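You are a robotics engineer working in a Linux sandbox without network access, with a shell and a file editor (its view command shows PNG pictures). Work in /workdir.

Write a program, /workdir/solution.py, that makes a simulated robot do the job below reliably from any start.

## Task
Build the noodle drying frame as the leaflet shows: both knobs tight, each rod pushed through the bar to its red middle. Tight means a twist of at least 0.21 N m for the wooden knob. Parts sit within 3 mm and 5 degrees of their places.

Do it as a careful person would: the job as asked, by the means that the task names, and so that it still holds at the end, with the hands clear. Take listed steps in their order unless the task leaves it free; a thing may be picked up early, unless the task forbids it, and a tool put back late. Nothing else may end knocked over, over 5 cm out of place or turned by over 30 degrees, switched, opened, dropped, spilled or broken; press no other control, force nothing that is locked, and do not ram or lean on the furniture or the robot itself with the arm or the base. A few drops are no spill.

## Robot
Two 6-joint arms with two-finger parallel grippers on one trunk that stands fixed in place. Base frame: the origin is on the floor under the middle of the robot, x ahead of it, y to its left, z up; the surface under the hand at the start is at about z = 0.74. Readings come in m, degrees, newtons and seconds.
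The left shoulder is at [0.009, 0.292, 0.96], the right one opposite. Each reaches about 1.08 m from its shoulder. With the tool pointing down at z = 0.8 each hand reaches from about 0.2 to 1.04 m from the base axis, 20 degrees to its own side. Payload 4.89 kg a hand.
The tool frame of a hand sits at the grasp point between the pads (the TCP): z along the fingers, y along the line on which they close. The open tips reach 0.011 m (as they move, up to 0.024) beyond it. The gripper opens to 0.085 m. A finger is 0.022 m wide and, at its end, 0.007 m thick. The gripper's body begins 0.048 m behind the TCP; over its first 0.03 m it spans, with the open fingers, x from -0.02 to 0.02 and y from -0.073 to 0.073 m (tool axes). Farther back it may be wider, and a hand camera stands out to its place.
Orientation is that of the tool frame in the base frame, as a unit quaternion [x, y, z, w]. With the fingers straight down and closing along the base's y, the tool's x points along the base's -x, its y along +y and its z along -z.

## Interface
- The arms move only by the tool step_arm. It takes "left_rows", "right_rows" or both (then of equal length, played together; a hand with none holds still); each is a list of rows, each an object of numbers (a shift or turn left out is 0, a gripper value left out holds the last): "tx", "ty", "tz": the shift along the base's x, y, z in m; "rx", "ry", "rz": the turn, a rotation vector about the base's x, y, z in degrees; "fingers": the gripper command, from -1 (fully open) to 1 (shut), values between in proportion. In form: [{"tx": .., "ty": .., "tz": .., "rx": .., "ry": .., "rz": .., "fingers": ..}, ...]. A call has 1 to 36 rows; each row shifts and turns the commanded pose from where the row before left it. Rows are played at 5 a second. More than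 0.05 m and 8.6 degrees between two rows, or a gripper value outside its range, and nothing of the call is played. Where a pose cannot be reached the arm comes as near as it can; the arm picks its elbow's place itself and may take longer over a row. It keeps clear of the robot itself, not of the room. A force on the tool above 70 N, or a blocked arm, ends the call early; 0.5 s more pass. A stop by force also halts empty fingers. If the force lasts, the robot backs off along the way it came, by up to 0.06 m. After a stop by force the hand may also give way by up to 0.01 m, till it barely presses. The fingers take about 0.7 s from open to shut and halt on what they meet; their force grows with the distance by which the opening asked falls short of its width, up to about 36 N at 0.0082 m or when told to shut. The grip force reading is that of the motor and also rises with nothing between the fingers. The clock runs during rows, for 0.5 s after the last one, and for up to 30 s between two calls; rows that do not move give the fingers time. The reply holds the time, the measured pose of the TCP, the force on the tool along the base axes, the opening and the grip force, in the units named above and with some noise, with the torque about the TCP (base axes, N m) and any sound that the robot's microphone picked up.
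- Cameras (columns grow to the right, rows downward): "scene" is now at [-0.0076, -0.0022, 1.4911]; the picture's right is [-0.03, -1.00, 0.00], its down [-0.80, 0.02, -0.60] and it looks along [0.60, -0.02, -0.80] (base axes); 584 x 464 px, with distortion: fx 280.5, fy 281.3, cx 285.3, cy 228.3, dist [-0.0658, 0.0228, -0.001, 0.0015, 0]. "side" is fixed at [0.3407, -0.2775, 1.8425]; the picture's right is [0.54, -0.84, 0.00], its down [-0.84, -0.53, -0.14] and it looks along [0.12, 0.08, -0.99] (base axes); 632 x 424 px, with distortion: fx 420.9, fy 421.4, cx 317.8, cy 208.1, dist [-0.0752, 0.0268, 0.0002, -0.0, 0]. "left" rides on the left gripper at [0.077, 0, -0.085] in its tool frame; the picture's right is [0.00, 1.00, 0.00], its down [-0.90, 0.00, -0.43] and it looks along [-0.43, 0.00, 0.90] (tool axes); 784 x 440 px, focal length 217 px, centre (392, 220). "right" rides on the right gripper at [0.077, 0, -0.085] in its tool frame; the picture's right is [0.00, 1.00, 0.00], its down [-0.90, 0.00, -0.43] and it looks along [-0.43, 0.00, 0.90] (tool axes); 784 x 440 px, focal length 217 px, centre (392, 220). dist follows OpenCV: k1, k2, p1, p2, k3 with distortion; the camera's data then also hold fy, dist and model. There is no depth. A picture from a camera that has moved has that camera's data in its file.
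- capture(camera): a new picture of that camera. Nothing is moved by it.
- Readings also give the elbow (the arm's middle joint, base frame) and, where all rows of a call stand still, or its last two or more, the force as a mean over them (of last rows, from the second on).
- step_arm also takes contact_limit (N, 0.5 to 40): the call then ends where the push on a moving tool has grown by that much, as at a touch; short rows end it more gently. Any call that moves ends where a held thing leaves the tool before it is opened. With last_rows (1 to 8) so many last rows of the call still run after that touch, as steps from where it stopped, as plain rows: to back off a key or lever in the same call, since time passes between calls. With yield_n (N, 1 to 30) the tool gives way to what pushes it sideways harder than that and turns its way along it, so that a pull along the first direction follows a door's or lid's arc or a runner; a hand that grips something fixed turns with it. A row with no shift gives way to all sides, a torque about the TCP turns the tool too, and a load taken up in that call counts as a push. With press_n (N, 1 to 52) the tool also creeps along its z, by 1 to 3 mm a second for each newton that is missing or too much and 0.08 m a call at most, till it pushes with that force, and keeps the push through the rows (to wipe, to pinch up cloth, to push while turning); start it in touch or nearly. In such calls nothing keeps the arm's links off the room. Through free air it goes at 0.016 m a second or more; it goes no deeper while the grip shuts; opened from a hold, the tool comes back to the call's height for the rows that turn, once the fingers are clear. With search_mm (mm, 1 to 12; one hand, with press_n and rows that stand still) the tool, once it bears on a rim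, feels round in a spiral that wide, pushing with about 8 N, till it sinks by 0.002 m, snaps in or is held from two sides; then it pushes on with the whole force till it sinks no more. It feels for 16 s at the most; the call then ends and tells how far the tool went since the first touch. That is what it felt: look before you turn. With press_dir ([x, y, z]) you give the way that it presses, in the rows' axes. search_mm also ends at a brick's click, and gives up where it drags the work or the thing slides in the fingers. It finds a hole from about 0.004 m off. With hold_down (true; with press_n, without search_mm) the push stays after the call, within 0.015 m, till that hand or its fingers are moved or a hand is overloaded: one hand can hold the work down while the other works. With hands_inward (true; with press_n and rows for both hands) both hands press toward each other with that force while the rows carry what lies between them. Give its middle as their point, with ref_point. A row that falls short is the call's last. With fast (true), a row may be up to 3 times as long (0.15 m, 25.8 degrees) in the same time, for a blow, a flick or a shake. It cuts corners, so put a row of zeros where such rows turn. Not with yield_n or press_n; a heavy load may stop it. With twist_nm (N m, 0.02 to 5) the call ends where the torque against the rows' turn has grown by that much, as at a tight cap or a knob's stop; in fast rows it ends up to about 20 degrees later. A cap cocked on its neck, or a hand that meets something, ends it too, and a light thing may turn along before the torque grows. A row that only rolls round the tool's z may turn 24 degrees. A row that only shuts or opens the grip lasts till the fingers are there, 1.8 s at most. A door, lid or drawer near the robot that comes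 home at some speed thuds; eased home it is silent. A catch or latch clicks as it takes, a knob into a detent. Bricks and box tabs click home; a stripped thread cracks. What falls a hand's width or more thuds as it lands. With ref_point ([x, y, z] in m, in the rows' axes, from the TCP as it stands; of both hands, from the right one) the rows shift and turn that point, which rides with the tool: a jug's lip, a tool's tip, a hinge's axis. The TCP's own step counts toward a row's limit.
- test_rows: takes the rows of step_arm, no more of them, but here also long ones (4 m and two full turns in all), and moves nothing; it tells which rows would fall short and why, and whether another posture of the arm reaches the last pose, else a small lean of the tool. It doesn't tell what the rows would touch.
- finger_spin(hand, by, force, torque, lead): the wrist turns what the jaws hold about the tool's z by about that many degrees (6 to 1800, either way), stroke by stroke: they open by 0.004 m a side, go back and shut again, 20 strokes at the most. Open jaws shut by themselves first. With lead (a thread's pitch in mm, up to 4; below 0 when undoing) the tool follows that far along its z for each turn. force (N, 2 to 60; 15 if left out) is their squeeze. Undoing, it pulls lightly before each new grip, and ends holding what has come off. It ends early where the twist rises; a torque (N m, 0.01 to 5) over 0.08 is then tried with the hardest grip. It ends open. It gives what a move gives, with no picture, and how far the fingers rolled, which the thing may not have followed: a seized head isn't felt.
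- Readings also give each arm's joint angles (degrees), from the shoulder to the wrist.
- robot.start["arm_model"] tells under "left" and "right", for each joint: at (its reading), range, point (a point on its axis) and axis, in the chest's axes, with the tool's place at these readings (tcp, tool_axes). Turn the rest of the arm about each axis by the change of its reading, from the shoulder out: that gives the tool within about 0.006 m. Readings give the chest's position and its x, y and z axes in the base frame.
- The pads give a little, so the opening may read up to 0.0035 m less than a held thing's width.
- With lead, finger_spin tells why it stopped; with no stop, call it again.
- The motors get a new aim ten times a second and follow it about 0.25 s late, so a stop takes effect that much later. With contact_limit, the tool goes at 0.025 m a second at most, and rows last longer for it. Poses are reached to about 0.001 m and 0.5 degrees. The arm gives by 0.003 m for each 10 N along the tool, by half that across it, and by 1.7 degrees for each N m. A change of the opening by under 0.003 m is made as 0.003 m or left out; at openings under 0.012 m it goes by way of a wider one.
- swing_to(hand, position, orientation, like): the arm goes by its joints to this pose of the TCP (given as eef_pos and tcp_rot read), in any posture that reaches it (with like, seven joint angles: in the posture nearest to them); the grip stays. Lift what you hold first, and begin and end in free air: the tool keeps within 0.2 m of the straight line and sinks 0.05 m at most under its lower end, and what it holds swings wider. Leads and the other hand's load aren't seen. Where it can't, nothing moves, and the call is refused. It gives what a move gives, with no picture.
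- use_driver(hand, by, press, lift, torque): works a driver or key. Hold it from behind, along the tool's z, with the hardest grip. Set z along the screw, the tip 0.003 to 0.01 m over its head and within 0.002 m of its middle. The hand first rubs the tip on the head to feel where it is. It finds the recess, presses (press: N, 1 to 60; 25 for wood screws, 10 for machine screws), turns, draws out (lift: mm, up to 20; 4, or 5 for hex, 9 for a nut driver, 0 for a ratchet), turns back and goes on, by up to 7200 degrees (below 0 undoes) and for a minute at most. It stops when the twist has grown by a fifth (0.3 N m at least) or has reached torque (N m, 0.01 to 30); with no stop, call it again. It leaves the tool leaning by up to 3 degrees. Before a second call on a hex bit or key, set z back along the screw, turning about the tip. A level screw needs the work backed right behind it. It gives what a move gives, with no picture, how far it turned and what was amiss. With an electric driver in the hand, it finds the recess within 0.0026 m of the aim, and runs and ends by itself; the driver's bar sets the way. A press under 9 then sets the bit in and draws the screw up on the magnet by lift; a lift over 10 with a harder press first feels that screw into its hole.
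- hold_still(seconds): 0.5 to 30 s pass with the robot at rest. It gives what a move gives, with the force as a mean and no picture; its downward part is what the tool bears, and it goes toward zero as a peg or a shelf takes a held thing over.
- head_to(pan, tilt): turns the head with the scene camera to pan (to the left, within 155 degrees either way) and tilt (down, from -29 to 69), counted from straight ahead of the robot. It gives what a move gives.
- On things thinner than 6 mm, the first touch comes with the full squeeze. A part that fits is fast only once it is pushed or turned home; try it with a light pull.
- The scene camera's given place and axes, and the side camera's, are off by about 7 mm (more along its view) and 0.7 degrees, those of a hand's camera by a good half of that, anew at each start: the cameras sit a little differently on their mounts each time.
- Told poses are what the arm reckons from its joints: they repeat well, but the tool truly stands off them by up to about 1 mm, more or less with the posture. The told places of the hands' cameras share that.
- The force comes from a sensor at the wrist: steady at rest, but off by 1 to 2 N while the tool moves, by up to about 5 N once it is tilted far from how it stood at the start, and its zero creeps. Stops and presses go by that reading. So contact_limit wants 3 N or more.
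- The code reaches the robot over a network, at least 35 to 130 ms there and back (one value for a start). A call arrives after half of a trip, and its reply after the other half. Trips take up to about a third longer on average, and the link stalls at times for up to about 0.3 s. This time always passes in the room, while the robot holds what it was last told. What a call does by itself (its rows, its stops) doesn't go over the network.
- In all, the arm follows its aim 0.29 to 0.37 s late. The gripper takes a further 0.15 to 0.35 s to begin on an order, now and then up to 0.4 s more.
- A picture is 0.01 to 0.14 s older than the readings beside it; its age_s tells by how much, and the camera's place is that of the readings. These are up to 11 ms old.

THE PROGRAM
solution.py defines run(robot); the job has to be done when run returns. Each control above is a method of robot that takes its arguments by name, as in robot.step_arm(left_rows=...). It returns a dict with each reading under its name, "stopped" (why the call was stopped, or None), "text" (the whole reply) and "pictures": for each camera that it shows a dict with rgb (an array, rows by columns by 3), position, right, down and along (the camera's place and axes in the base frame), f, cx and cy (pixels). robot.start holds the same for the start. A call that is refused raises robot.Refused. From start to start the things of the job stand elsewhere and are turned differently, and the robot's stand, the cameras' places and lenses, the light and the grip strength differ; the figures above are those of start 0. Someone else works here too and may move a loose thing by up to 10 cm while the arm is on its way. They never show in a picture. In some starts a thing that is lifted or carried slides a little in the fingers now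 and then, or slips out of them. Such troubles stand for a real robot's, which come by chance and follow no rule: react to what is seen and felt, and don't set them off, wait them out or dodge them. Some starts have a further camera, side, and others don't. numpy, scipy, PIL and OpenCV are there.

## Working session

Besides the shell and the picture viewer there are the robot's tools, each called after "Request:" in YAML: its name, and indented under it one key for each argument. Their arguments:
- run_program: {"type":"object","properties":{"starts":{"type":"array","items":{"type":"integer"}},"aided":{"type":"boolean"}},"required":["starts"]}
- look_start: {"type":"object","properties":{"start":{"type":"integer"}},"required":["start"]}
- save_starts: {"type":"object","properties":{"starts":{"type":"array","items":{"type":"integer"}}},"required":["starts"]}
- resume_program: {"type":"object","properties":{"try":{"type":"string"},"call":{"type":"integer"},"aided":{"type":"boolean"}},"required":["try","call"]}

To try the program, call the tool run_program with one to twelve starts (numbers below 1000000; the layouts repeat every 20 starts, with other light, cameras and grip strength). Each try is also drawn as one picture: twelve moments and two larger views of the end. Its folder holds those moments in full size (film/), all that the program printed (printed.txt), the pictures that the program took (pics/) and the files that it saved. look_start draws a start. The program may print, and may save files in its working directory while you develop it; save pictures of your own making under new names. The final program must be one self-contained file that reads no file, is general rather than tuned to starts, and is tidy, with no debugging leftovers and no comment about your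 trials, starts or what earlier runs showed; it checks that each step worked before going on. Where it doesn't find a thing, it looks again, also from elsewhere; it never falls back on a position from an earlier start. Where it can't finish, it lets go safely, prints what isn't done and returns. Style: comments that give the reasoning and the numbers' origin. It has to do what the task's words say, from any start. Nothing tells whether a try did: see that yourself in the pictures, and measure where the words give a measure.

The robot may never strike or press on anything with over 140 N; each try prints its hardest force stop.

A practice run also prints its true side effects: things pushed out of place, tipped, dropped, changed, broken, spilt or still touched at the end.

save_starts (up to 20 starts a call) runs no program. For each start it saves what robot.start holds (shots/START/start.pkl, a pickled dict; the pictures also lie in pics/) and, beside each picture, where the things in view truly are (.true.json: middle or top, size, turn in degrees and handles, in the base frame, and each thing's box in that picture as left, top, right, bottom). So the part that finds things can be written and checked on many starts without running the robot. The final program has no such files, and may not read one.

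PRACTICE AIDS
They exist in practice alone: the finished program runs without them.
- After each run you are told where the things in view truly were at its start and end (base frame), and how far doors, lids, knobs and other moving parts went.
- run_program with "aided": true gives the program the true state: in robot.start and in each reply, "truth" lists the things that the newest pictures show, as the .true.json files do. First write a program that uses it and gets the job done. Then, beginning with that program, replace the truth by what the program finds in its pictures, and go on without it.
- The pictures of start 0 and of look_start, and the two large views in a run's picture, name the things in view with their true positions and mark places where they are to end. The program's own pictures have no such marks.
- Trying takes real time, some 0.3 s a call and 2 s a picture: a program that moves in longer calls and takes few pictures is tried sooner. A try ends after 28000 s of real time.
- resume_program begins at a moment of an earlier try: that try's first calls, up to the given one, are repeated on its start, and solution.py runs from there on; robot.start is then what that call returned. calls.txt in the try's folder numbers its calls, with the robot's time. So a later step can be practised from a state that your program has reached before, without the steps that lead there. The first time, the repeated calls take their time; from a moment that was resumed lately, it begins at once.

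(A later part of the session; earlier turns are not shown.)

```bash
cd /workdir && cat src/c_vision.py
```

```text
# ----------------------------------------------------------------------------------- vision

BINS = 12           # edge directions, over the full circle
UNSEEN = 255        # in a distance map: behind the robot
GRAIN = 90.0        # an edge weaker than this, 9 % a pixel, may be the wood's grain
# Brightness, red against blue, and green against both. Hue counts more than brightness, so
# that the shadow along a part's foot does not pass for its edge.
CONTRAST = np.array([[0.33, 0.33, 0.33], [0.9, 0, -0.9], [0.4, -0.8, 0.4]], np.float32).T


class View:
    """A picture, where it was taken from, and the parts of the robot that stood in its way."""

    def __init__(self, picture, camera, mount, robot_solids):
        self.camera, self.mount, self.robot = camera, mount, robot_solids
        self.told = pose(picture['position'], aim(picture['along'], picture['down']))
        self.slack = Thing(T=pose())        # the arm stands a little off its told pose
        self.halo = 0.0                     # pixels by which blur widens every outline
        self.focal = np.array([picture['f'], picture.get('fy', picture['f'])])
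        self.centre = np.array([picture['cx'], picture['cy']]) - 0.5
        rgb = np.ascontiguousarray(picture['rgb'][..., :3])
        if picture.get('dist') is not None:
            lens = np.vstack([np.column_stack([np.diag(self.focal), self.centre]), Z])
            rgb = cv2.undistort(rgb, lens, np.array(picture['dist'], float))
        self.rgb = cv2.GaussianBlur(rgb.astype(np.float32), (0, 0), 0.6)
        self.size = np.array(rgb.shape[1::-1])
        self.edges = self.find_edges()

    def find_edges(self):
        """Edge pixels as (column, row, direction in bins, whether from warm to cold, strength).

        Ratios of colours depend neither on the exposure nor, across an edge, on the cast. The
        kit's woods are all warmer than the board and the table.
        """
        log = np.log(cv2.GaussianBlur(self.rgb, (0, 0), 0.6) + 20)
        dx, dy = (cv2.Sobel(log, -1, *order, scale=125) for order in ((1, 0), (0, 1)))
        channel = (dx ** 2 + dy ** 2).argmax(-1)[..., None]
        dx, dy = (np.take_along_axis(d, channel, -1)[..., 0] for d in (dx, dy))
        rows, columns = np.nonzero(cv2.Canny(dx.astype(np.int16), dy.astype(np.int16),
                                             22, 38, L2gradient=True))
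        warm = cv2.GaussianBlur(log @ np.float32([1.5, -1, -0.5]), (0, 0), 1.0)
        gradient = np.column_stack([dx[rows, columns], dy[rows, columns]])
        normal = unit(gradient)
        slope = dot(normal, np.column_stack([cv2.Sobel(warm, -1, *order, scale=1 / 8)[rows, columns]
                                             for order in ((1, 0), (0, 1))]))
        normal *= np.where(slope > 0, -1, 1)[:, None]
        direction = np.arctan2(normal[:, 1], normal[:, 0]) * BINS / (2 * np.pi)
        return columns, rows, direction, np.abs(slope) > 0.014, norm(gradient)

    @property
    def eye(self):
        return self.told @ self.mount.pose @ self.slack.pose

    def pixels(self, local):
        """Pixels of points that are given in the camera's frame."""
        return local[..., :2] / np.maximum(local[..., 2:], 1e-3) * self.focal + self.centre

    def inside(self, pixels, border=3):
        return np.all((pixels > border) & (pixels < self.size - 1 - border), -1)

    def colour(self, pixels):
        grid = pixels.astype(np.float32)
        return cv2.remap(self.rgb, grid[..., 0], grid[..., 1], cv2.INTER_CUBIC,
                         borderMode=cv2.BORDER_REPLICATE)

    def silhouette(self, solids):
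        mask, back = np.zeros(self.size[::-1], np.uint8), inv(self.eye)
        for solid in solids:
            corners = carry(back, solid.corners)
            front, rear = corners[corners[:, 2] > 0.01], corners[corners[:, 2] <= 0.01][:, None]
            if len(front) and solid.distance(self.eye[:3, 3]) > 0.012:
                cuts = rear + (front - rear) * (0.01 - rear[..., 2:]) / (front - rear)[..., 2:]
                outline = self.pixels(np.vstack([front, cuts.reshape(-1, 3)]))
                cv2.fillConvexPoly(mask, cv2.convexHull(outline.round().astype(np.int32)), 1)
        return mask

    def hidden(self, points, solids):
        """Which points lie behind the robot or behind one of the solids."""
        eye, hidden, both = self.eye[:3, 3], np.zeros(len(points), bool), solids + self.robot
        low, high = np.array([(solid.low, solid.high) for solid in both]).swapaxes(0, 1)
        middles = (low + high) / 2 - eye
        # A line has to meet the ball round a solid to meet the solid.
        near = dot(middles, middles) - (unit(points - eye) @ middles.T) ** 2 < \
            dot(high - low, high - low) / 4
        for k in np.flatnonzero(near.any(0)):
            which = near[:, k] & ~hidden
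            if which.any() and (k < len(solids) or both[k].distance(eye) > 0.012):
                hidden[which] = both[k].hides(eye, points[which],
                                              -0.0004 if k < len(solids) else 0.0005)
        return hidden

    def predict(self, thing, solids):
        """The thing's edge samples that should show: (index, pixel, normal, on the outline)."""
        shape, T = thing.shape, inv(self.eye) @ thing.pose
        eye = inv(T)[:3, 3]
        outline, seen = shape.seen(eye)
        local = carry(T, shape.points)
        # The two edges of a face that is seen nearly edge on blur into one.
        slant = np.min([np.where(f > 0, f, 1) for f in shape.facing(eye)], 0) / norm(local)
        seen &= ~shape.sharp | (slant * 0.025 * self.focal[0] / norm(local) > 2.5)
        seen &= (local[:, 2] > 0.02) & self.inside(self.pixels(local))
        seen &= norm(np.cross(shape.along, unit(shape.points - eye))) > 0.15
        index = np.flatnonzero(seen)
        index = index[~self.hidden(carry(thing.pose, shape.points[index]), solids)]
        pixels, normals = self.edge_normals(local[index], shape.along[index] @ T[:3, :3].T,
                                            (shape.n1 + shape.n2)[index] @ T[:3, :3].T)
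        return index, pixels, normals, outline[index]

    def edge_normals(self, local, along, outward):
        plane = np.cross(local, along)
        plane *= np.sign(dot(plane, outward) + 1e-12)[:, None]
        return self.pixels(local), unit(plane[:, :2])

    def match(self, pixels, normals, reach):
        """Offset of the likeliest edge along each normal, and its clearness from 0 to 1."""
        steps = np.arange(-reach - 1, reach + 1.1, 0.5)
        colours = self.colour(pixels[:, None] + steps[:, None] * normals[:, None])
        slope = norm((colours[:, 2:] - colours[:, :-2]) @ CONTRAST)
        contrast = slope / (norm(colours[:, 1:-1]) + 35)
        peak = (slope[:, 1:-1] >= slope[:, :-2]) & (slope[:, 1:-1] > slope[:, 2:])
        merit = peak * np.minimum(contrast[:, 1:-1], 0.12) * np.exp(-(steps[2:-2] / reach) ** 2)
        best, row = merit.argmax(1), np.arange(len(pixels))
        a, b, c = (slope[row, best + k] for k in range(3))
        between = np.clip((a - c) / np.minimum(a - 2 * b + c, -1e-6) / 2, -0.5, 0.5)
        clear = (contrast[row, best + 1] / 0.025) ** 4 * peak[row, best]
        return steps[best + 2] + between / 2, clear / (1 + clear)

    def chart(self, known):
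        """The edges that no known thing explains: (their warm pixels, distance maps).

        There is a map for each direction from warm to cold, and one for each direction of any
        edge. They hold quarters of a pixel.
        """
        solids = solids_of(known)
        covered = self.silhouette(self.robot + solids_of(t for t in known if t.kind == 'leaflet'))
        explained = np.zeros_like(covered)
        for thing in known:
            _, pixels, normals, _ = self.predict(thing, solids)
            half = normals[:, ::-1] * [1, -1] * (6 if thing.kind == 'board' else 3)
            cv2.polylines(explained, np.stack([pixels - half, pixels + half], 1).round()
                          .astype(np.int32), False, 1, 3)
        covered = cv2.dilate(covered, np.ones((5, 5), np.uint8))
        columns, rows, direction, warm, strength = self.edges
        # The grain of the known wooden things is fainter than the edge of a part on them.
        wood = self.silhouette(solids_of(t for t in known if t.kind != 'board'))[rows, columns]
        new = ((covered | explained)[rows, columns] == 0) & (strength > GRAIN * wood)
        maps = []
        for k in range(BINS + BINS // 2):
            period = BINS if k < BINS else BINS // 2
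            off = np.abs((direction - k + period / 2) % period - period / 2)
            chosen = new & (off < 0.85) & (warm | (k >= BINS))
            blank = np.ones_like(covered)
            blank[rows[chosen], columns[chosen]] = 0
            quarters = np.minimum(4 * cv2.distanceTransform(blank, cv2.DIST_L2, 3), UNSEEN - 1)
            maps.append(np.where(covered, UNSEEN, quarters).astype(np.uint8))
        heading = direction * 2 * np.pi / BINS
        seeds = np.column_stack([columns, rows, np.cos(heading), np.sin(heading)])[new & warm]
        return (seeds[:, :2], seeds[:, 2:]), np.array(maps)

    def rate(self, thing, poses, maps, blur, stride):
        """How much of the thing's edges each pose lays on edges of the picture."""
        shape, T = thing.shape, (inv(self.eye) @ poses).astype(np.float32)
        outline, seen = shape.seen(inv(T)[:, :3, 3], stride)
        which, index = np.nonzero(seen)
        R = T[which, :3, :3]
        local, along, outward = (np.einsum('nij,nj->ni', R, v[::stride].astype(np.float32)[index])
                                 for v in (shape.points, shape.along, shape.n1 + shape.n2))
        local += T[which, :3, 3]
        pixels, normals = self.edge_normals(local, along, outward)
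        keep = self.inside(pixels) & (local[:, 2] > 0.02)
        which, index, (u, v) = which[keep], index[keep], np.rint(pixels[keep]).astype(int).T
        direction = np.rint(np.arctan2(normals[keep, 1], normals[keep, 0]) * BINS / (2 * np.pi))
        direction = direction.astype(int)
        worth = np.exp(-0.5 * (np.arange(256) / 4 / blur) ** 2) - 0.25
        worth[UNSEEN] = 0
        plain = worth[maps[BINS + direction % (BINS // 2), v, u]]
        wooden = outline[which, index] & (thing.kind != 'leaflet')
        signed = np.where(wooden, worth[maps[direction % BINS, v, u]], plain)
        return np.bincount(which, plain + signed, len(poses)) * stride / 2


def breed(thing, views, maps, poses, vary, blurs):
    """Keep the best poses and vary them by less and less; returns poses, the best first."""
    for k, blur in enumerate(blurs):
        if k:
            scale = blur / blurs[0] * RNG.uniform(0.1, 1, (500, 1))
            poses = np.concatenate([poses, vary(poses[RNG.integers(0, len(poses), 500)], scale)])
        stride = 1 + len(thing.shape.points) // (120 if k == 0 else 300)
        marks = sum(view.rate(thing, poses, m, blur, stride) for view, m in zip(views, maps))
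        poses = poses[np.argsort(-marks)[:500]]
        # An early favourite is often a partial match, so a pose drops back for each better
        # one that is much like it.
        alike = (norm(poses[:, None, :3, 3] - poses[:, :3, 3]) < 0.02) & \
            (poses[:, :3, 2] @ poses[:, :3, 2].T > 0.9)
        poses = poses[np.argsort(np.arange(len(poses)) + 60 * np.tril(alike, -1).sum(1))[:24]]
    return poses


def belief(shift, spin, axes=np.eye(3)):
    """The information matrix of a pose that is known to `shift` and `spin` along some axes."""
    both = np.kron(np.eye(2), axes)
    sigma = np.concatenate([np.broadcast_to(shift, 3), np.broadcast_to(spin, 3)])
    return both @ np.diag(sigma ** -2.0) @ both.T


def fit(views, things, beliefs, solids, reaches=(3, 2, 1.5)):
    """Least squares of edge offsets over the poses in `beliefs` ({thing: information}).

    Those may be things in view, camera mounts and the views' slacks. `solids()` tells what
    can hide an edge. Each thing gets `match`, the share of its visible edges that the
    pictures bear out, and `shown`, how many samples that is of.
    """
    free = {thing: 6 * k for k, thing in enumerate(beliefs)}
    anchors = {thing: thing.pose if thing.anchor is None else thing.anchor for thing in free}
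    size = 6 * len(free) + len(views)
    prior = np.diag(np.full(size, 0.3 ** -2))           # a halo is about 0.3 px
    for thing, k in free.items():
        prior[k:k + 6, k:k + 6] = beliefs[thing]
    for reach in reaches:
        blocks, obstacles = [], solids()
        for (v, view), thing in itertools.product(enumerate(views), things):
            index, pixels, normals, outline = view.predict(thing, obstacles)
            if not len(index):
                continue
            offset, clear = view.match(pixels, normals, reach)
            points = carry(thing.pose, thing.shape.points[index])
            local = carry(inv(view.eye), points)
            pull = normals * view.focal / local[:, 2:]
            pull = np.column_stack([pull, -dot(pull, local[:, :2]) / local[:, 2]])
            J = np.zeros((len(index), size))
            J[:, 6 * len(free) + v] = outline
            for body in (view.mount, view.slack):
                if body in free:
                    J[:, free[body]:][:, :6] = -np.hstack([pull, np.radians(np.cross(local, pull))])
            if thing in free:
                pull = pull @ view.eye[:3, :3].T
                J[:, free[thing]:][:, :6] = np.hstack(
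                    [pull, np.radians(np.cross(points - thing.pose[:3, 3], pull))])
            blocks.append((J, offset - view.halo * outline, clear,
                           np.full(len(index), things.index(thing))))
        if not blocks:
            blocks = [(np.zeros((0, size)), np.zeros(0), np.zeros(0), np.zeros(0, int))]
        J, offset, clear, owner = map(np.concatenate, zip(*blocks))
        gone = np.concatenate([change(anchors[t], t.pose) for t in free] +
                              [[view.halo for view in views]])
        step = np.zeros(size)
        for scale in (reach / 2, reach / 3, reach / 4):
            # Neighbouring samples err together, so each counts as good to one pixel only.
            weight = clear / (1 + ((offset - J @ step) / scale) ** 2) ** 2
            information = J.T @ (J * weight[:, None]) + prior
            step = np.linalg.solve(information, J.T @ (weight * offset) - prior @ gone)
        for thing, k in free.items():
            thing.pose = changed(thing.pose, step[k:k + 6])
        for view, more in zip(views, step[6 * len(free):]):
            view.halo += more
    borne_out = clear * (np.abs(offset - J @ step) < 0.9)
    for k, thing in enumerate(things):
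        thing.shown = np.sum(owner == k)
        thing.match = borne_out[owner == k].sum() / max(thing.shown, 1)


def slacks(views):
    """The task puts the tool within about 1 mm of its told pose."""
    return {view.slack: belief(0.0005, 0.06) for view in views}


def resting(thing):
    """A thing that lies may be anywhere and turned any way, but at its height and level."""
    return belief([0.02, 0.02, 0.002], [8, 8, 8] if thing.kind == 'knob' else [2, 2, 10])


def on_table(points):
    return (points[:, 0] > 0.18) & (points[:, 0] < 1.1) & (np.abs(points[:, 1]) < 0.9)


def guesses(thing, views, seeds, ground, middle, radius, count=6000):
    """Resting poses that each lay a point of the thing's outline on a warm edge pixel."""
    if thing.kind == 'leaflet':     # no wood, but it stands at the back and faces the robot
        places = RNG.uniform([0.6, -0.7, 0], [1.1, 0.7, 0], (count, 3))
        return ground.settle(thing.shape, pose(places) @ turn(Z, RNG.normal(0, 15, count)))
    rows = []
    for view, (pixels, normals) in zip(views, seeds):
        rays, beside = (np.column_stack([(p - view.centre) / view.focal, np.ones(len(p))])
                        @ view.eye[:3, :3].T for p in (pixels, pixels + normals[:, ::-1] * [-1, 1]))
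        eye = np.tile(view.eye[:3, 3], (len(rays), 1))
        hits = eye + rays * (ground.table_z - eye[:, 2:]) / np.minimum(rays[:, 2:], -0.01)
        useful = (rays[:, 2] < -0.2) & (norm(hits[:, :2] - middle) < radius) & on_table(hits)
        rows.append(np.hstack([eye, rays, np.cross(beside, rays) * [1, 1, 0]])[useful])
    rows = np.vstack(rows)
    if not len(rows):
        return np.zeros((0, 4, 4))
    eye, ray, outward = np.split(rows[RNG.integers(0, len(rows), count)], 3, 1)
    shape, rests = thing.shape, np.array(RESTS[thing.kind])
    poses = rests[RNG.integers(0, len(rests), count)]
    index = RNG.choice(np.flatnonzero(~shape.mark), count)
    normal = dot(poses[:, :3, :3], unit(shape.n1 + shape.n2)[index, None]) * [1, 1, 0]
    poses = turn(Z, angle(normal, outward, Z) + RNG.normal(0, 3, count)) @ poses
    spot = dot(poses[:, :3, :3], shape.points[index, None])
    poses[:, 2, 3] = ground.table_z + BOARD_THICK - carry(poses, shape.corners)[..., 2].min(1)
    for _ in range(2):
        level = (poses[:, 2, 3] + spot[:, 2])[:, None]
        poses[:, :3, 3] = eye + ray * (level - eye[:, 2:]) / ray[:, 2:] - spot
        poses = ground.settle(shape, poses)
    return poses[(norm(normal) > 0.3) & on_table(poses[:, :3, 3])]


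def search(thing, views, known, ground, near=None, radius=np.inf):
    """Put a thing where it best explains the edges that the known things leave over."""
    seeds, maps = zip(*[view.chart(known) for view in views])
    size = np.ptp(thing.shape.corners, axis=0)
    poses = guesses(thing, views, seeds, ground, 0 if near is None else near[:2, 3], radius)
    if near is not None:
        poses = np.concatenate([near[None], poses])
    if not len(poses):
        thing.match = thing.shown = 0
        return

    def vary(parents, scale):
        step = RNG.normal(size=(len(parents), 6)) * scale
        if thing.kind == 'knob':        # it may lean on anything, and looks much the same any way
            return changed(parents, step * [0.006, 0.006, 0.005, 70, 70, 70])
        step *= [0.01, 0.01, 0, 0, 0, 6]
        lengthwise = parents[:, :3, size.argmax()] * [1, 1, 0]
        step[:, :3] += lengthwise * RNG.normal(size=scale.shape) * scale * size.max() / 6
        if thing.kind == 'post':        # it may have been taken end for end, or on the wrong side
            other = np.array([pose([0, 0, -0.018]) @ turn(X, 180), turn(Z, 90)] + 10 * [pose()])
            parents = parents @ other[RNG.integers(0, len(other), len(parents))]
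        return ground.settle(thing.shape, changed(parents, step))

    tried = []
    for T in breed(thing, views, maps, poses, vary, (7, 5, 4, 3, 2, 1.5)):
        if len(tried) < (6 if thing.kind == 'knob' else 3) and all(
                norm(T[:3, 3] - t[:3, 3]) > 0.005 or angle(T[:3, 2], t[:3, 2]) > 30
                for *_, t in tried):
            thing.pose = T
            fit(views, [thing], {thing: resting(thing)}, lambda: solids_of(known + [thing]))
            mark = sum(view.rate(thing, thing.pose[None], m, 1.2, 1)[0]
                       for view, m in zip(views, maps))
            tried.append((mark, thing.match, thing.shown, thing.pose))
    _, thing.match, thing.shown, thing.pose = max(tried, key=lambda t: t[0])
    if thing.kind == 'knob' and abs(thing.pose[2, 2]) > 0.98:      # on either end it stands level
        thing.pose = pose(thing.pose[:3, 3], aim(thing.pose[2, 2] * Z, thing.pose[:3, 1]))


def track(thing, views, known, pivot, spread):
    """Put a thing where it fits best near its pose, give or take `spread` about a pivot pose."""
    maps = [view.chart(known)[1] for view in views]

    def vary(parents, scale):
        step = RNG.normal(size=(len(parents), 6)) * spread * scale
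        return pivot @ changed(pose(), step) @ inv(pivot) @ parents

    poses = vary(np.tile(thing.pose, (2000, 1, 1)), np.linspace(0, 1.6, 2000)[:, None])
    thing.pose = breed(thing, views, maps, poses, lambda parents, scale: vary(parents, scale / 2),
                       (4, 3, 2, 1.5, 1.2))[0]


def register(view, base):
    """Turn and shift a view, as far as its mount may be off, until it shows the base in place."""
    shown = Thing('base', base.pose)
    track(shown, [view], [], view.eye, np.repeat([0.005, 0.6], 3))
    fit([view], [shown], {shown: belief(0.005, 1.0)}, shown.solids)
    view.slack.pose = inv(view.told @ view.mount.pose) @ base.pose @ inv(shown.pose) @ view.eye
    return shown.match
```

```bash
cd /workdir && cat src/d_motion.py src/e_scene.py
```

```text
# ----------------------------------------------------------------------------------- motion

MARGIN = 0.02       # kept in transit: the arm cuts corners, and a load may slide in the fingers
FAR = 0.03          # wider gaps than this are all alike
TOUCH = 5           # newtons that count as a touch; the sensor is off by 1 to 2 N while moving
# Degrees of each joint that move the hand by about 15 mm: the step for checking a path.
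JOINT_STEP = np.array([1.2, 1.2, 1.6, 3, 3, 5])


class Trouble(Exception):
    """A step has not worked; the job takes stock and has another go."""


def gaps(points, solids, radius=0.0):
    """For each set in a stack of points (or balls), its least distance from the solids."""
    least = np.full(len(points), FAR)
    low, high = points.min(1) - FAR - np.max(radius), points.max(1) + FAR + np.max(radius)
    for solid in solids:
        rows = np.all((low < solid.high) & (high > solid.low), -1)
        if rows.any():
            least[rows] = np.minimum(least[rows], (solid.distance(points[rows]) - radius).min(1))
    return least


def paced(poses, speed=1.0):
    """The rows along a run of poses, speeding up and slowing down over three rows.

    At full speed a row is 0.04 m or 7.5 degrees, a little under what step_arm allows.
    """
    steps = change(poses[:-1], poses[1:])
    sizes = np.maximum(norm(steps[:, :3]) / 0.04, norm(steps[:, 3:]) / 7.5) / speed
    way = np.concatenate([[0], np.cumsum(sizes + 1e-9)])
    k = np.arange(int(way[-1]) + 3)
    share = np.cumsum(np.minimum(np.minimum(k, k[::-1]) + 1, 3))
    at = np.interp(share / share[-1] * way[-1], way, np.arange(len(poses)))
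    index = np.minimum(at.astype(int), len(steps) - 1)
    return changed(poses[index], steps[index] * (at - index)[:, None])


class Rig:
    """The robot in its room: readings, pictures, and moves that keep clear of what is known."""

    def __init__(self, robot):
        self.robot, self.state = robot, dict(robot.start)
        self.arms = {hand: Arm(robot.start, hand) for hand in HANDS}
        self.mounts = {camera: Thing(T=pose()) for camera in (*HANDS, 'scene')}
        self.things, self.room = [], []
        self.knocks = 0         # moves that have met something unforeseen

    def tcp(self, hand):
        return pose(self.state[hand + '_eef_pos'],
                    Rotation.from_quat(self.state[hand + '_tcp_rot']).as_matrix())

    def width(self, hand):
        return min(self.state[hand + '_gripper_width'], JAW)

    def load(self, hand):
        return next((thing for thing in self.things if thing.hand == hand), None)

    def call(self, control, **arguments):
        """Work a control, keep the readings, and notice if a hand has lost its load."""
        try:
            reply = getattr(self.robot, control)(**arguments)
        except self.robot.Refused as refusal:
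            raise Trouble(f'{control} was refused: {refusal}') from refusal
        self.state.update(reply)
        for hand in HANDS:
            thing = self.load(hand)
            if thing:
                thing.pose = self.tcp(hand) @ thing.in_hand
                # The thinnest part, a rod, reads 9.6 mm between the pads.
                if 'left the tool' in (reply['stopped'] or '') or self.width(hand) < 0.005:
                    thing.hand = None
                    if not thing.site:          # a part that is on its way in may stay there
                        thing.lose()
                    raise Trouble(f'the {thing.kind} has slipped out of the fingers')
        return reply

    def force(self, hand):
        """Force and torque on the tool at rest, where the sensor is steady."""
        self.call('hold_still', seconds=0.6)
        return np.concatenate([self.state[hand + key] for key in ('_contact_force',
                                                                  '_wrist_torque')])

    def picture(self, camera):
        picture = self.call('capture', camera=camera)['pictures'][camera]
        return View(picture, camera, self.mounts[camera],
                    [s for hand in HANDS for s in self.body(hand)])

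    def body(self, hand):
        return self.arms[hand].solids(self.tcp(hand), self.width(hand))

    def jaws(self, hand, width):
        self.call('step_arm', **{hand + '_rows': [{'fingers': 1 - 2 * min(width, JAW) / JAW}]})

    def play(self, hand, poses, **options):
        """Move through the poses, a row each; tells whether a touch has ended the move.

        Rows count from the measured pose, so that errors do not add up. A last row of zeros
        lets the arm come to rest before the next picture.
        """
        for k in range(0, len(poses), 35):
            run = np.concatenate([self.tcp(hand)[None], poses[k:k + 35]])
            rows = [dict(zip(('tx', 'ty', 'tz', 'rx', 'ry', 'rz'), step.tolist()))
                    for step in change(run[:-1], run[1:])]
            reply = self.call('step_arm', **{hand + '_rows': rows + [{}]}, **options)
            if reply['stopped'] and options:
                return True
            if reply['stopped'] or 'out of reach' in reply['text']:
                self.knocks += bool(reply['stopped'])
                raise Trouble(f'the {hand} arm did not get there: {reply["stopped"] or "no reach"}')
        return False

    def glide(self, hand, goal, speed=0.5):
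        self.play(hand, paced(np.array([self.tcp(hand), goal]), speed))

    def feel(self, hand, goal, limit=TOUCH):
        """Go straight on until there or until a touch; short rows make the stop gentle."""
        start = self.tcp(hand)
        way = change(start, goal)
        count = 1 + int(max(norm(way[:3]) / 0.004, norm(way[3:]) / 2))
        return self.play(hand, changed(start, way * np.linspace(0, 1, count + 1)[1:, None]),
                         contact_limit=limit)

    def obstacles(self, hand, ignore=()):
        """What a hand has to keep clear of; `ignore` may name things and the other hand."""
        things = [t for t in self.things if t.hand != hand and t not in ignore]
        other = [] if OTHER[hand] in ignore else self.arms[OTHER[hand]].guard(
            self.tcp(OTHER[hand]), self.width(OTHER[hand]))
        return self.room + solids_of(things) + other

    def clearance(self, hand, poses, solids, width=None):
        """The least gap at each tool pose, below zero if the arm cannot take it.

        With no width given it is for the hand as it is, with its load.
        """
        arm, thing = self.arms[hand], self.load(hand)
        points = gripper(self.width(hand) if width is None else width).points
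        if thing and width is None:
            points = np.vstack([points, carry(thing.in_hand, thing.shape.points[::3])])
        q, spare = arm.solve(poses)
        points, balls = carry(poses, points), arm.balls(q)
        # The links are modelled more roughly than the gripper, so they get a centimetre more.
        free = norm(arm.ball_place - arm.points[0]) > 0.25
        inner = arm.ball_link < 4
        folded = norm(points[:, ::12, None] - balls[:, None, inner]) - arm.ball_radius[inner]
        # A joint's limit is one more obstacle, with 5 mm for each degree.
        return np.min([gaps(points, solids), folded.min((1, 2)), (spare - 2) * 0.005,
                       gaps(balls[:, free], solids, arm.ball_radius[free] + 0.01)], 0)

    def route(self, hand, goal):
        """Runs of poses that lead to the goal, each straight in the joints' angles.

        It is the shortest way through a handful of poses above and behind both ends. Links of
        that net are only checked once a shortest way would use them.
        """
        arm, solids = self.arms[hand], self.obstacles(hand)
        ends = np.array([self.tcp(hand), goal])
        at_ends = self.clearance(hand, ends, solids)

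        def clear(poses, margin):
            # An end may lie in a tight spot; the full margin is only due some way from it.
            away = change(ends[:, None], poses)
            away = norm(away[..., :3]) + 0.002 * norm(away[..., 3:])
            due = at_ends[:, None] - 0.0015 + 0.4 * np.maximum(away - 0.04, 0)
            return self.clearance(hand, poses, solids) > np.minimum(due.min(0), margin).clip(-0.1)

        nodes = np.array([shifted(T, up * Z - back * T[:3, 2] - near * X) for T in ends
                          for up, back, near in ((0.06, 0, 0), (0.14, 0, 0), (0.28, 0, 0),
                                                 (0, 0.07, 0), (0.1, 0.1, 0), (0.1, 0, 0.12))])
        # There may be room to wind the wrist at one end only.
        q = arm.solve(nodes)[0]
        nodes = np.concatenate([nodes, arm.tcp(np.column_stack([q[:, :5], q[::-1, 5]]))])
        efforts = [(0, MARGIN), (50, MARGIN), (120, MARGIN * 0.6), (200, MARGIN * 0.4)]
        for more, margin in efforts if at_ends[1] > 0 else ():
            q = arm.solve(ends)[0]
            extra = arm.tcp(q[0] + RNG.uniform(0, 1, (more, 1)) * (q[1] - q[0])
                            + RNG.normal(0, 12, (more, 6)))
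            extra = shifted(extra, RNG.uniform([-0.2, 0, 0], [0.05, 0, 0.25], (more, 3)))
            net = np.concatenate([nodes, extra])
            net = np.concatenate([ends, net[clear(net, margin)]])
            q = arm.solve(net)[0]
            sizes = np.abs((q[:, None] - q) / JOINT_STEP)
            cost, runs = norm(sizes) + 6, {}
            for _ in range(150):
                before = dijkstra(cost, indices=1, return_predecessors=True)[1]
                if before[0] < 0:
                    break
                path = [0]
                while path[-1] != 1:
                    path.append(before[path[-1]])
                for a, b in zip(path, path[1:]):
                    if (a, b) not in runs:
                        run = arm.tcp(np.linspace(q[a], q[b], 2 + int(sizes[a, b].max())))
                        run[[0, -1]] = net[[a, b]]
                        if not (clear(run[::5], margin).all() and clear(run, margin).all()):
                            cost[a, b] = cost[b, a] = np.inf
                            break
                        runs[a, b] = run
                else:
                    return [runs[link] for link in zip(path, path[1:])]
        raise Trouble(f'no clear way for the {hand} arm')

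    def follow(self, hand, runs):
        """Go along a route; once a hand has met something unforeseen, slowly and by feel."""
        wary = {'contact_limit': 2 * TOUCH} if self.knocks else {}
        if self.play(hand, np.concatenate([paced(run) for run in runs]), **wary):
            raise Trouble(f'something is in the way of the {hand} hand')

    def travel(self, hand, goal):
        way = change(self.tcp(hand), goal)
        if norm(way[:3]) > 0.002 or norm(way[3:]) > 1:
            self.follow(hand, self.route(hand, goal))

    def watch(self, hand, target, wishes, upright=False, also=()):
        """Point an empty hand's camera at a target from about one of the wished offsets.

        Tells whether there was such a place, with a free line of sight and clear of the solids
        in `also` too.
        """
        wishes, count = np.atleast_2d(wishes), 1500
        stray = RNG.normal(size=(count, 3)) * np.linspace(0, 0.12, count)[:, None]
        eyes = target + wishes[RNG.integers(0, len(wishes), count)] + stray
        # Upside down, the camera has the gripper above it and can get close to the table.
        roll = RNG.uniform(-180, 180, count) * RNG.uniform(0, 1, count)
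        tools = pose(eyes, aim(target - eyes, Z)) @ turn(Z, roll + 180 * upright) @ inv(CAMERA)
        arm, solids = self.arms[hand], self.obstacles(hand) + list(also)
        q, spare = arm.solve(tools)
        cost = (norm(stray) / 0.02 + np.abs(roll) / 60
                + norm(q - arm.solve(self.tcp(hand))[0]) / 150)
        usable = (spare > 8) & (norm(eyes - target) > 0.12)
        for solid in solids:
            if solid.distance(target) > 0.012:
                usable &= ~solid.hides(target, eyes, 0.005)
        order = np.flatnonzero(usable)[np.argsort(cost[usable])]
        for batch in np.split(order, range(30, len(order), 30))[:20] if len(order) else ():
            for tool in tools[batch[self.clearance(hand, tools[batch], solids, JAW) > MARGIN]][:2]:
                try:
                    runs = self.route(hand, tool)
                except Trouble:
                    continue
                self.follow(hand, runs)
                if self.width(hand) < 0.07:
                    self.jaws(hand, JAW)        # out of the picture's middle
                return True
        return False

# -------------------------------------------------------------------------------- the table

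SIDE = {'left': np.array([1, 1, 1]), 'right': np.array([1, -1, 1])}
# Where the left camera looks, from the base's middle, and from where; the right one mirrors it.
# The headings differ, and the last view is taken upright with the hand laid far over, so that
# no error of the mount can pass for a shift of the things.
SURVEY = [([0.03, 0.17, 0], [-0.19, 0.05, 0.27]), ([0.08, 0.12, 0], [0.03, -0.16, 0.29]),
          ([0.06, 0.20, 0], [0.0, 0.20, 0.28]), ([0.03, 0.08, 0], [-0.06, 0.17, 0.24])]
OUTSKIRTS = [([0.28, 0.25, 0], [-0.10, 0.05, 0.33]), ([0.05, 0.50, 0], [-0.10, -0.08, 0.30]),
             ([-0.12, 0.20, 0], [0.0, 0.10, 0.32]), ([0.15, 0.0, 0], [0.10, 0.20, 0.30]),
             ([0.0, 0.0, 0], [-0.22, 0.03, 0.14])]
GOOD = 0.7          # share of its edges that a thing must show to be found anew,
FAIR = 0.5          # and where it is expected; chance fits reach about this much
CLEARLY = 10        # edge samples by which a far-off fit has to beat the expected one


class Bench(Rig):
    """What the robot knows of the table: it finds the parts and keeps track of them."""

    def __init__(self, robot):
        super().__init__(robot)
        self.base, self.board, self.leaflet = map(Thing, ('base', 'board', 'leaflet'))
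        self.parts = [Thing(kind) for kind in ['bar'] + 2 * ['post'] + 6 * ['rod'] + 2 * ['knob']]
        self.things = [self.base, self.board, self.leaflet] + self.parts
        self.table_z = TABLE_Z

    def known(self, *but):
        return [thing for thing in self.things if thing.pose is not None and thing not in but]

    def lying(self):
        return [part for part in self.parts if not part.site and not part.hand]

    def ground(self, *but):
        return Ground(self.table_z, [t for t in self.known(*but) if not t.hand])

    def spot(self, offset):
        """A point at an offset from the base's middle, along the robot's axes."""
        return self.base.pose[:3, 3] + offset

    def park(self, hand):
        """Beside the board, above all that stands on the table and out of the other's way."""
        self.travel(hand, pose([0.5, self.spot(0.47 * SIDE[hand])[1], 1.1], aim(-Z, Y)))

    def find_base(self):
        """Find the base before any arm moves, with whichever camera shows it."""
        pan, tilt = self.state['head pan, tilt']
        for camera, glance in [('scene', 0), ('left', 0), ('right', 0), ('scene', 20),
                               ('scene', -20)]:
            if glance:
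                self.call('head_to', pan=pan + glance, tilt=tilt)
            if self.seek(self.base, [self.picture(camera)], Ground(TABLE_Z + BOARD_THICK, [])):
                self.base.pose = self.base.pose @ turn(Z, 0 if self.base.pose[0, 0] > 0 else 180)
                return
        raise Trouble('the base is nowhere to be seen')

    def furnish(self):
        """Boxes for the room, as the pictures show it round the board."""
        x, y, _ = self.base.pose[:3, 3]
        boxes = [((0.1, 2), 2, (0, self.table_z)),                  # table
                 ((-2, x - 0.74), 2, (0, 2)),                       # the wall behind the robot
                 ((-0.5, 0.165), 0.7, (0, 0.8)),                    # the robot's own stand
                 ((-0.2, -0.02), 0.05, (0.8, 1.7))]                 # its neck
        for side in (1, -1):
            boxes += [(2, (y + side * 0.78, side * 2), (0, 2)),                 # side wall
                      ((x + 0.3, 2), (y + side * 0.55, side * 2), (0, 2))]      # pots and shelf
        if self.leaflet.pose is None:
            boxes.append(((x + 0.22, 2), (-2, y + 0.1), (0, 1.02)))     # wherever it may stand
        self.room = [Solid(box(*ranges)) for ranges in boxes]

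    def survey(self):
        """Calibrate both hand cameras on the base and the board, then find the parts."""
        for thing in self.things:
            thing.pose = None
        self.find_base()
        self.furnish()
        for hand in HANDS:
            self.glide(hand, shifted(self.tcp(hand), max(1.1 - self.tcp(hand)[2, 3], 0) * Z))
        views = []
        for hand in HANDS[::-1]:
            for k, (target, offset) in enumerate(SURVEY, 1):
                if self.watch(hand, self.spot(target * SIDE[hand]), offset * SIDE[hand],
                              upright=k == len(SURVEY)):
                    views.append(self.picture(hand))
            self.park(hand)
        self.calibrate(views, self.picture('scene'))

    def calibrate(self, views, overview):
        views = [view for view in views if register(view, self.base) > 0.5]
        if {view.camera for view in views} != set(HANDS):
            raise Trouble('the hand cameras do not show the base')
        # The task's errors of the mounts; the base and the board lie level.
        level = belief([0.02, 0.02, 0.005], [0.3, 0.3, 3])
        beliefs = {self.mounts[hand]: belief(0.004, 0.4) for hand in HANDS}
        beliefs.update({self.base: level, **slacks(views)})
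        fit(views, [self.base], beliefs, self.base.solids)
        self.board.pose = self.base.pose @ BOARD_ON_BASE
        beliefs[self.board] = level
        fit(views, [self.base, self.board], beliefs, lambda: solids_of(self.known()), (5, 3, 2))
        self.table_z = self.board.pose[2, 3] - BOARD_THICK / 2
        register(overview, self.base)
        for _ in range(3):
            if self.leaflet.pose is None:
                self.seek(self.leaflet, [overview], Ground(self.table_z, []))
        self.furnish()
        for part in self.parts:
            self.seek(part, views, self.ground())
        beliefs.update({part: resting(part) for part in self.parts if part.pose is not None})
        fit(views, self.known(self.leaflet), beliefs, lambda: solids_of(self.known()), (2, 1.5))

    def seek(self, thing, views, ground, radius=np.inf):
        """Search the views for a thing; it counts as lost unless they bear it out well."""
        others = self.known(thing)
        thing.anchor = None
        search(thing, views, others, ground, thing.last, radius)
        thing.missed = thing.match < GOOD or thing.shown < len(thing.shape.points) / 20 or gaps(
            carry(thing.pose, thing.shape.points)[None], solids_of(others))[0] < -0.004
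        if thing.missed:
            thing.pose = None
        return not thing.missed

    def examine(self, part, close):
        """Look from one side after another at the place where a part was, until it shows.

        From close by, the way that a knob lies is plain. From farther off, the pictures also
        cover where a part may have been moved or have rolled to.
        """
        was = part.pose
        part.last = part.last if was is None else was
        target = np.append(part.last[:2, 3], self.table_z + 0.03)
        hand = 'left' if target[1] > self.spot(0)[1] - 0.03 else 'right'
        self.park(OTHER[hand])
        offset, views = np.array([-0.105, 0, 0.09] if close else [-0.13, 0, 0.24]), []
        for heading in (10, -80, 100, 170):
            if self.watch(hand, target, carry(turn(Z, heading * SIDE[hand][1]), offset[None])):
                views.append(self.picture(hand))
                if len(views) > 1 and self.seek(part, views[-2:], self.ground(part),
                                                0.06 if close else 0.4):
                    return True
                part.pose = was         # the hand still keeps clear of that place
        part.pose, part.missed = None, True
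        return False

    def hunt(self, part):
        """Look for a part round the place where it was, then all over the table."""
        if (part.pose is not None or part.last is not None) and self.examine(part, close=False):
            return
        part.last = None
        for hand in HANDS:
            self.park(OTHER[hand])
            views = []
            for target, offset in SURVEY[:3] + OUTSKIRTS:
                if self.watch(hand, self.spot(target * SIDE[hand]), offset * SIDE[hand]):
                    views.append(self.picture(hand))
                    if len(views) > 1 and self.seek(part, views[-2:], self.ground()):
                        return
        part.missed = False             # until it is needed

    def doubt(self, thing):
        """Anchor a thing where it should be. Returns a frame, and along and about its axes how
        far the thing may have drifted from there, and how far it may have jumped."""
        if thing.hand:          # flat between the pads, where it can slide and swivel
            tool = self.tcp(thing.hand)
            slid = change(thing.gripped, thing.in_hand) * [1, 0, 1, 0, 1, 0]
            thing.anchor = tool @ changed(thing.gripped, slid)
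            return tool, [1e-3, 4e-4, 1e-3, 0.4, 1, 0.4], [5e-3, 4e-4, 5e-3, 0.4, 6, 0.4]
        thing.anchor, frame = thing.pose, pose(thing.pose[:3, 3])
        if thing.site:          # with the frame's play; only posts and bar sink home by themselves
            short = thing.site.misfit(thing.pose)[0] * (thing.kind in ROUND)
            thing.anchor = thing.site.nearest(thing.pose, short)
            drift = [2e-3, 1e-3, 1e-3, 0.7, 0.7, 1.5]
            return frame, drift, [0.01 if thing.kind == 'rod' else 3e-3, 1e-3, 3e-3, 1, 1, 1.5]
        if thing is self.base:
            return frame, [1e-3, 1e-3, 2e-4, 0.02, 0.02, 0.2], None
        return frame, [2e-3, 2e-3, 1e-3, 0.7, 0.7, 2], [8e-3, 8e-3, 1e-3, 0.7, 0.7, 5]

    def compare(self, views, focus):
        """Bring the poses up to date with some views; returns the things that they do not show.

        Things in focus may have jumped, but that is only believed if it fits clearly better.
        The others must lie within a few pixels, and they tie the views to the table.
        """
        def solids():
            return solids_of(self.known())

        things, beliefs = self.known(self.leaflet), slacks(views)
        doubts = {t: self.doubt(t) for t in things if t in focus or t.site or t is self.base}
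        for thing, (frame, drift, _) in doubts.items():
            beliefs[thing] = belief(drift[:3], drift[3:], frame[:3, :3])
        fit(views, things, beliefs, solids)
        for thing in focus:
            (frame, _, jump), rival = doubts[thing], copy.copy(thing)
            others, wide = self.known(thing), belief(jump[:3], jump[3:], frame[:3, :3])
            track(rival, views, others, frame, np.array(jump))
            fit(views, [rival], {rival: wide}, lambda: solids_of(others + [rival]))
            if rival.proof > thing.proof + CLEARLY:
                thing.pose, beliefs[thing] = rival.pose, wide
                fit(views, things, beliefs, solids)
        for part in self.parts:
            if part.hand and part.match > FAIR:
                part.in_hand = inv(self.tcp(part.hand)) @ part.pose
            elif part.hand:
                part.pose = self.tcp(part.hand) @ part.in_hand
        return [thing for thing in things if thing.shown > 50 and thing.match < 0.3]

    def look(self, hands, *focus):
        """Compare with new pictures, and take note of what is no longer where it was."""
        for thing in self.compare([self.picture(hand) for hand in hands], focus):
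            if thing in self.lying():
                thing.missed = True
            elif thing is not self.board and not thing.hand:
                raise Trouble(f'the {thing.kind} is not where it was')

    def follow_frame(self, views):
        """Find the base again after it has been moved; what it carries has gone along."""
        was = self.base.last = self.base.pose
        carried = {part: inv(was) @ part.pose for part in self.parts if part.site}
        for part in carried:
            part.pose = None
        if not self.seek(self.base, views, Ground(self.table_z + BOARD_THICK, []), 0.35):
            self.base.pose = was
        heading = (angle(was[:3, 0], self.base.pose[:3, 0], Z) + 90) % 180 - 90
        self.base.pose = changed(was, np.array([*(self.base.pose - was)[:2, 3], 0, 0, 0, heading]))
        for part, place in carried.items():
            part.pose = self.base.pose @ place
```

```bash
cd /workdir && cat src/f_plan.py
```

```text
# ----------------------------------------------------------------- places, and how to get there

ROUND = ('knob', 'rod')
# The turns that leave a part looking the same, but for a round part's spin.
FLIPS = {'post': [pose(), turn(Z, 180)], 'bar': [pose()] + [turn(axis, 180) for axis in (X, Y, Z)],
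         'knob': [pose()], 'rod': [pose(), turn(Y, 180)]}
# Where along its length a part may be gripped.
GRIP_AT = {'post': (0, 0.03, -0.03, 0.06), 'bar': (0, 0.02, -0.02, 0.05, -0.05), 'knob': (0.005, 0),
           'rod': (0.05, -0.05, 0.09, -0.09, 0.06, -0.06, 0)}
THREAD = 0.006      # a knob rests this high on its stud, and has 1 mm a turn to go
SET_BACK = 0.025    # a part first stops this far short of its way in, as it may have slid
HOVER = 0.055       # the fingers first stop this far over a part
RELEASE = 0.012     # the jaws open by this much to let go
TIGHT_GAP = 0.002   # least gap for the fingers when they go in to grip or to place


def levelled(T):
    """A round part's pose, spun so that its y is level."""
    return pose(T[:3, 3], aim(T[:3, 2], np.cross(Z, T[:3, 2]) + 1e-6 * Y))


def grasps(part):
    """Tool poses in a part's frame that close flat on it, with their widths and costs."""
    # The fingertips go past the part's middle; only flat sides can do with less.
    depths = (0.008, 0.005, 0.002) + (() if part.kind in ROUND else (-0.001, -0.004))
    spin, tilt, along, depth = np.array(list(itertools.product(
        range(0, 360, 15 if part.kind in ROUND else 90), range(0, 360, 10),
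        GRIP_AT[part.kind], depths))).T
    axes = turn(Z, spin) @ turn(Y, tilt)
    up = (part.pose @ axes)[:, 2]
    # From above, within about 60 degrees, and with the jaws nearly level.
    keep = (up[:, 2] < -0.45) & (np.abs(up[:, 1]) < 0.55)
    axes, along, depth, up = axes[keep], along[keep], depth[keep], up[keep]
    widths = np.ptp(axes[:, :3, 1] @ part.shape.corners.T, axis=1)
    holds = pose(along[:, None] * Z) @ axes @ pose((depth - tip_reach(widths))[:, None] * Z)
    return holds, widths, (0.008 - depth) / 0.004 + 8 * np.abs(up[:, 1]) + 1 + up[:, 2]


class Site:
    """A place in the frame, and the straight way into it."""
    # The way begins about 7 mm clear of the frame.
    LENGTH = {'post': 0.025, 'bar': 0.041, 'knob': 0.014, 'rod': ROD_HALF + BAR_HALF + 0.008}
    # The fingers' lean from straight down, away from the robot. Leaning, the hand's camera
    # looks along the part at its hole. A rod is held behind the place where it meets the bar.
    LEAN = {'post': 50, 'bar': 0, 'knob': 0, 'rod': 30}
    GRIP = {'post': 0 * X, 'bar': 0 * X, 'knob': 0.005 * Z, 'rod': -0.05 * X}

    def __init__(self, kind, y, bench, *supports):
        self.kind, self.y, self.bench, self.supports = kind, y, bench, supports
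        self.length = self.LENGTH[kind]
        self.hands = ('right',) if kind == 'rod' else HANDS     # the left steadies the frame
        self.entry = None           # the tool's pose at the beginning of the way in
        self.checked, self.tight, self.tries = False, False, 0

    def __str__(self):
        return self.kind + (f' at {self.y * 1000:+.0f} mm' if self.y else '')

    @property
    def part(self):
        return next((part for part in self.bench.parts if part.site is self), None)

    @property
    def done(self):
        return self.checked and self.part is not None

    def stands(self):
        """The pose of what stands here; if nothing does, of what should."""
        return self.pose() if self.part is None else self.nearest_flip(self.part.pose)

    def pose(self):
        """Where the part belongs, going by the parts that carry it."""
        base = self.bench.base.pose
        if self.kind == 'post':
            return base @ pose([0, self.y, POST_OVER_BASE])
        if self.kind == 'rod':
            return self.supports[0].stands() @ pose(-self.y * Z) @ turn(Y, 90)
        pins = [(site.stands() @ pose((BAR_OVER_BASE - POST_OVER_BASE) * Z))[:3, 3]
                for site in self.supports]
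        if self.kind == 'knob':
            return pose(pins[0] + KNOB_OVER_BAR * base[:3, 2], base[:3, :3])
        right, left = pins
        level = unit(np.cross(left - right, base[:3, 2]))
        return pose((left + right) / 2, aim(np.cross(level, base[:3, 2]), base[:3, 2]))

    def way(self):
        return self.pose()[:3, 2] if self.kind == 'rod' else -self.bench.base.pose[:3, 2]

    def flip_for(self, T):
        """The flip that brings the place's pose nearest to a part's pose T."""
        flips = np.array(FLIPS[self.kind])
        likeness = dot((self.pose() @ flips)[:, :3, :3].swapaxes(1, 2), T[:3, :3].T)
        return flips[(likeness[:, 2] if self.kind in ROUND else likeness.sum(1)).argmax()]

    def nearest_flip(self, T):
        return T @ inv(self.flip_for(T))

    def nearest(self, T, back=0.0):
        """Of the poses that are as good as the place's own, the nearest to T, set back."""
        S = shifted(self.pose() @ self.flip_for(T), -back * self.way())
        return pose(S[:3, 3], aim(S[:3, 2], T[:3, 1])) if self.kind in ROUND else S

    def misfit(self, T):
        """How far a part at T has still to go, how far it is aside, and by how much turned."""
        S, way = self.nearest(T), self.way()
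        short = (S[:3, 3] - T[:3, 3]) @ way
        reach = SHAPES[self.kind].corners[:, 2].max() * np.array([Z, -Z])
        aside = carry(S, reach) - carry(T, reach) - short * way
        return short, norm(aside).max(), norm(change(T, S)[3:])

    def targets(self, part):
        poses = self.pose() @ np.array(FLIPS[self.kind])
        if self.kind in ROUND:
            spins = turn(Z, np.arange(0, 360, 30 if self.kind == 'knob' else 15))
            poses = (np.array([levelled(T) for T in poses])[:, None] @ spins).reshape(-1, 4, 4)
        if part.site is self or (part.hand and self.misfit(part.pose)[1] < 0.01):
            poses = self.nearest(part.pose)[None]
        return poses, np.zeros(len(poses))

    def cost(self, tools, q):
        """How ill each tool pose suits the work at this place."""
        lean = angle(tools[..., :3, 2], turn(Y, -self.LEAN[self.kind])[:3, :3] @ -Z)
        pads = tools[..., :3, 3] + 0.015 * tools[..., :3, 2]
        cost = lean / 10 + norm(pads - self.pose()[:3, 3] - self.GRIP[self.kind]) / 0.015
        if self.kind == 'knob':     # the wrist has to turn about its axis, and is wound back
            return np.where(lean < 20, cost + lean / 4 + np.abs(q[..., 5] + 140) / 60, np.inf)
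        return cost + 5 * (tools[..., 0, 0] > 0.3)      # the camera is better on the near side


class Spot:
    """Any free place on the board, to put a part down and take it anew."""
    kind, length, hands = 'spot', 0.012, HANDS

    def __init__(self, bench):
        self.bench = bench

    def way(self):
        return -Z

    def targets(self, part):
        bench, ground = self.bench, self.bench.ground(part)
        # A knob on its head gets upright by way of its side: a hand cannot turn it in one go.
        rests, costs = (turn(Y, [0, 70, 180]), [0, 20, 40]) if part.kind == 'knob' else \
            (LYING[0] @ turn(Z, [0, 90, 180, 270]), [0] * 4)
        x, y, yaw, rest = np.array(list(itertools.product(
            np.arange(-0.12, 0.13, 0.04), np.arange(-0.36, 0.37, 0.04), range(0, 360, 90),
            range(len(rests))))).T
        rest = rest.astype(int)
        poses = bench.board.pose @ pose(np.column_stack([x, y, 0 * x])) @ turn(Z, yaw) \
            @ np.array(rests)[rest]
        poses = shifted(poses, (bench.table_z + BOARD_THICK + 0.005 * (part.kind == 'rod')
                                - carry(poses, part.shape.corners)[..., 2].min(1))[:, None] * Z)
        points = carry(poses, part.shape.points[::1 + len(part.shape.points) // 40])
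        around = points[:, :, None] + box(0.02, 0.02, (0,))
        free = np.abs(ground.height(around) - bench.table_z - BOARD_THICK).max((1, 2)) < 0.003
        # It is of no use to put a part back as it lay; away from the frame there is more room.
        moved = change(part.pose, poses)
        free &= (norm(moved[:, :3]) > 0.06) | (angle(poses[:, :3, 2], part.pose[:3, 2]) > 45)
        room = SHAPES['base'].solids[0].at(bench.base.pose).distance(poses[:, :3, 3])
        costs = np.array(costs)[rest] + norm(moved[:, :3]) / 0.3 - np.minimum(room, 0.15) / 0.05
        # A few of each kind are enough.
        best = [k for kind in set(zip(rest, yaw)) for k in sorted(
            np.flatnonzero(free & (rest == kind[0]) & (yaw == kind[1])), key=costs.item)[:18:3]]
        if not part.hand:
            return poses[best], costs[best]
        # Where it lay before is the last resort, but there a rod does not roll away.
        return (np.concatenate([part.last[None], poses[best]]),
                np.append(-10 if part.kind == 'rod' else 60, costs[best]))

    def cost(self, tools, q):
        lean = angle(tools[..., :3, 2], -Z)
        return np.where(lean < 70, lean / 30, np.inf)


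Plan = namedtuple('Plan', 'hand hold width opening target')


def choose(rig, part, site):
    """The best clear way to grip a part, unless a hand has it, and to bring it to a place."""
    if part.hand:
        hands, holds, widths, hold_costs = ([part.hand], inv(part.in_hand)[None],
                                            [rig.width(part.hand)], 0)
    else:
        if part.kind in ROUND:
            part.pose = levelled(part.pose)
        hands, (holds, widths, hold_costs) = site.hands, grasps(part)
    targets, target_costs = site.targets(part)
    if not len(targets) or not len(holds):
        return None
    tools, costs = targets[:, None] @ holds, []
    for hand in hands:
        arm = rig.arms[hand]
        (now, _), (first, spare0), (then, spare1) = map(arm.solve, (rig.tcp(hand),
                                                                    part.pose @ holds, tools))
        spare = np.minimum(spare0, spare1)
        cost = (target_costs[:, None] + hold_costs + site.cost(tools, then)
                + np.maximum(20 - spare, 0) / 5 + (norm(first - now) + norm(then - first)) / 200)
        costs.append(np.where(spare > 4, cost, np.inf))
    costs = np.array(costs)
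    solids = {hand: rig.obstacles(hand, ignore=[part]) for hand in hands}

    def clear(hand, poses, width, also=()):
        return rig.clearance(hand, poses, solids[hand] + list(also), width).min() > TIGHT_GAP

    @functools.cache
    def opening(hand, k):
        """The widest opening with which the fingers can go down round the part."""
        down = shifted(part.pose @ holds[k], np.array([0, 0.012, 0.03, HOVER])[:, None] * Z)
        if part.hand or clear(hand, down[:1], widths[k]):
            return next((widths[k] + more for more in (0.024, 0.013, 0.007)
                         if part.hand or clear(hand, down, widths[k] + more, part.solids())), None)
        return None

    way_in = -np.linspace(0, site.length + SET_BACK, 6)[:, None] * site.way()
    order = np.argsort(costs, axis=None)[:np.isfinite(costs).sum()]
    gripping = (option for option in zip(*np.unravel_index(order, costs.shape))
                if opening(hands[option[0]], option[2]))
    for h, t, k in itertools.islice(gripping, 300):
        hand, tool = hands[h], tools[t, k]
        if clear(hand, shifted(tool, way_in), widths[k]) and \
                clear(hand, tool @ pose([0 * Z, -0.02 * Z, -0.05 * Z]), widths[k] + RELEASE):
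            return Plan(hand, holds[k], widths[k], opening(hand, k), targets[t])
    return None
```

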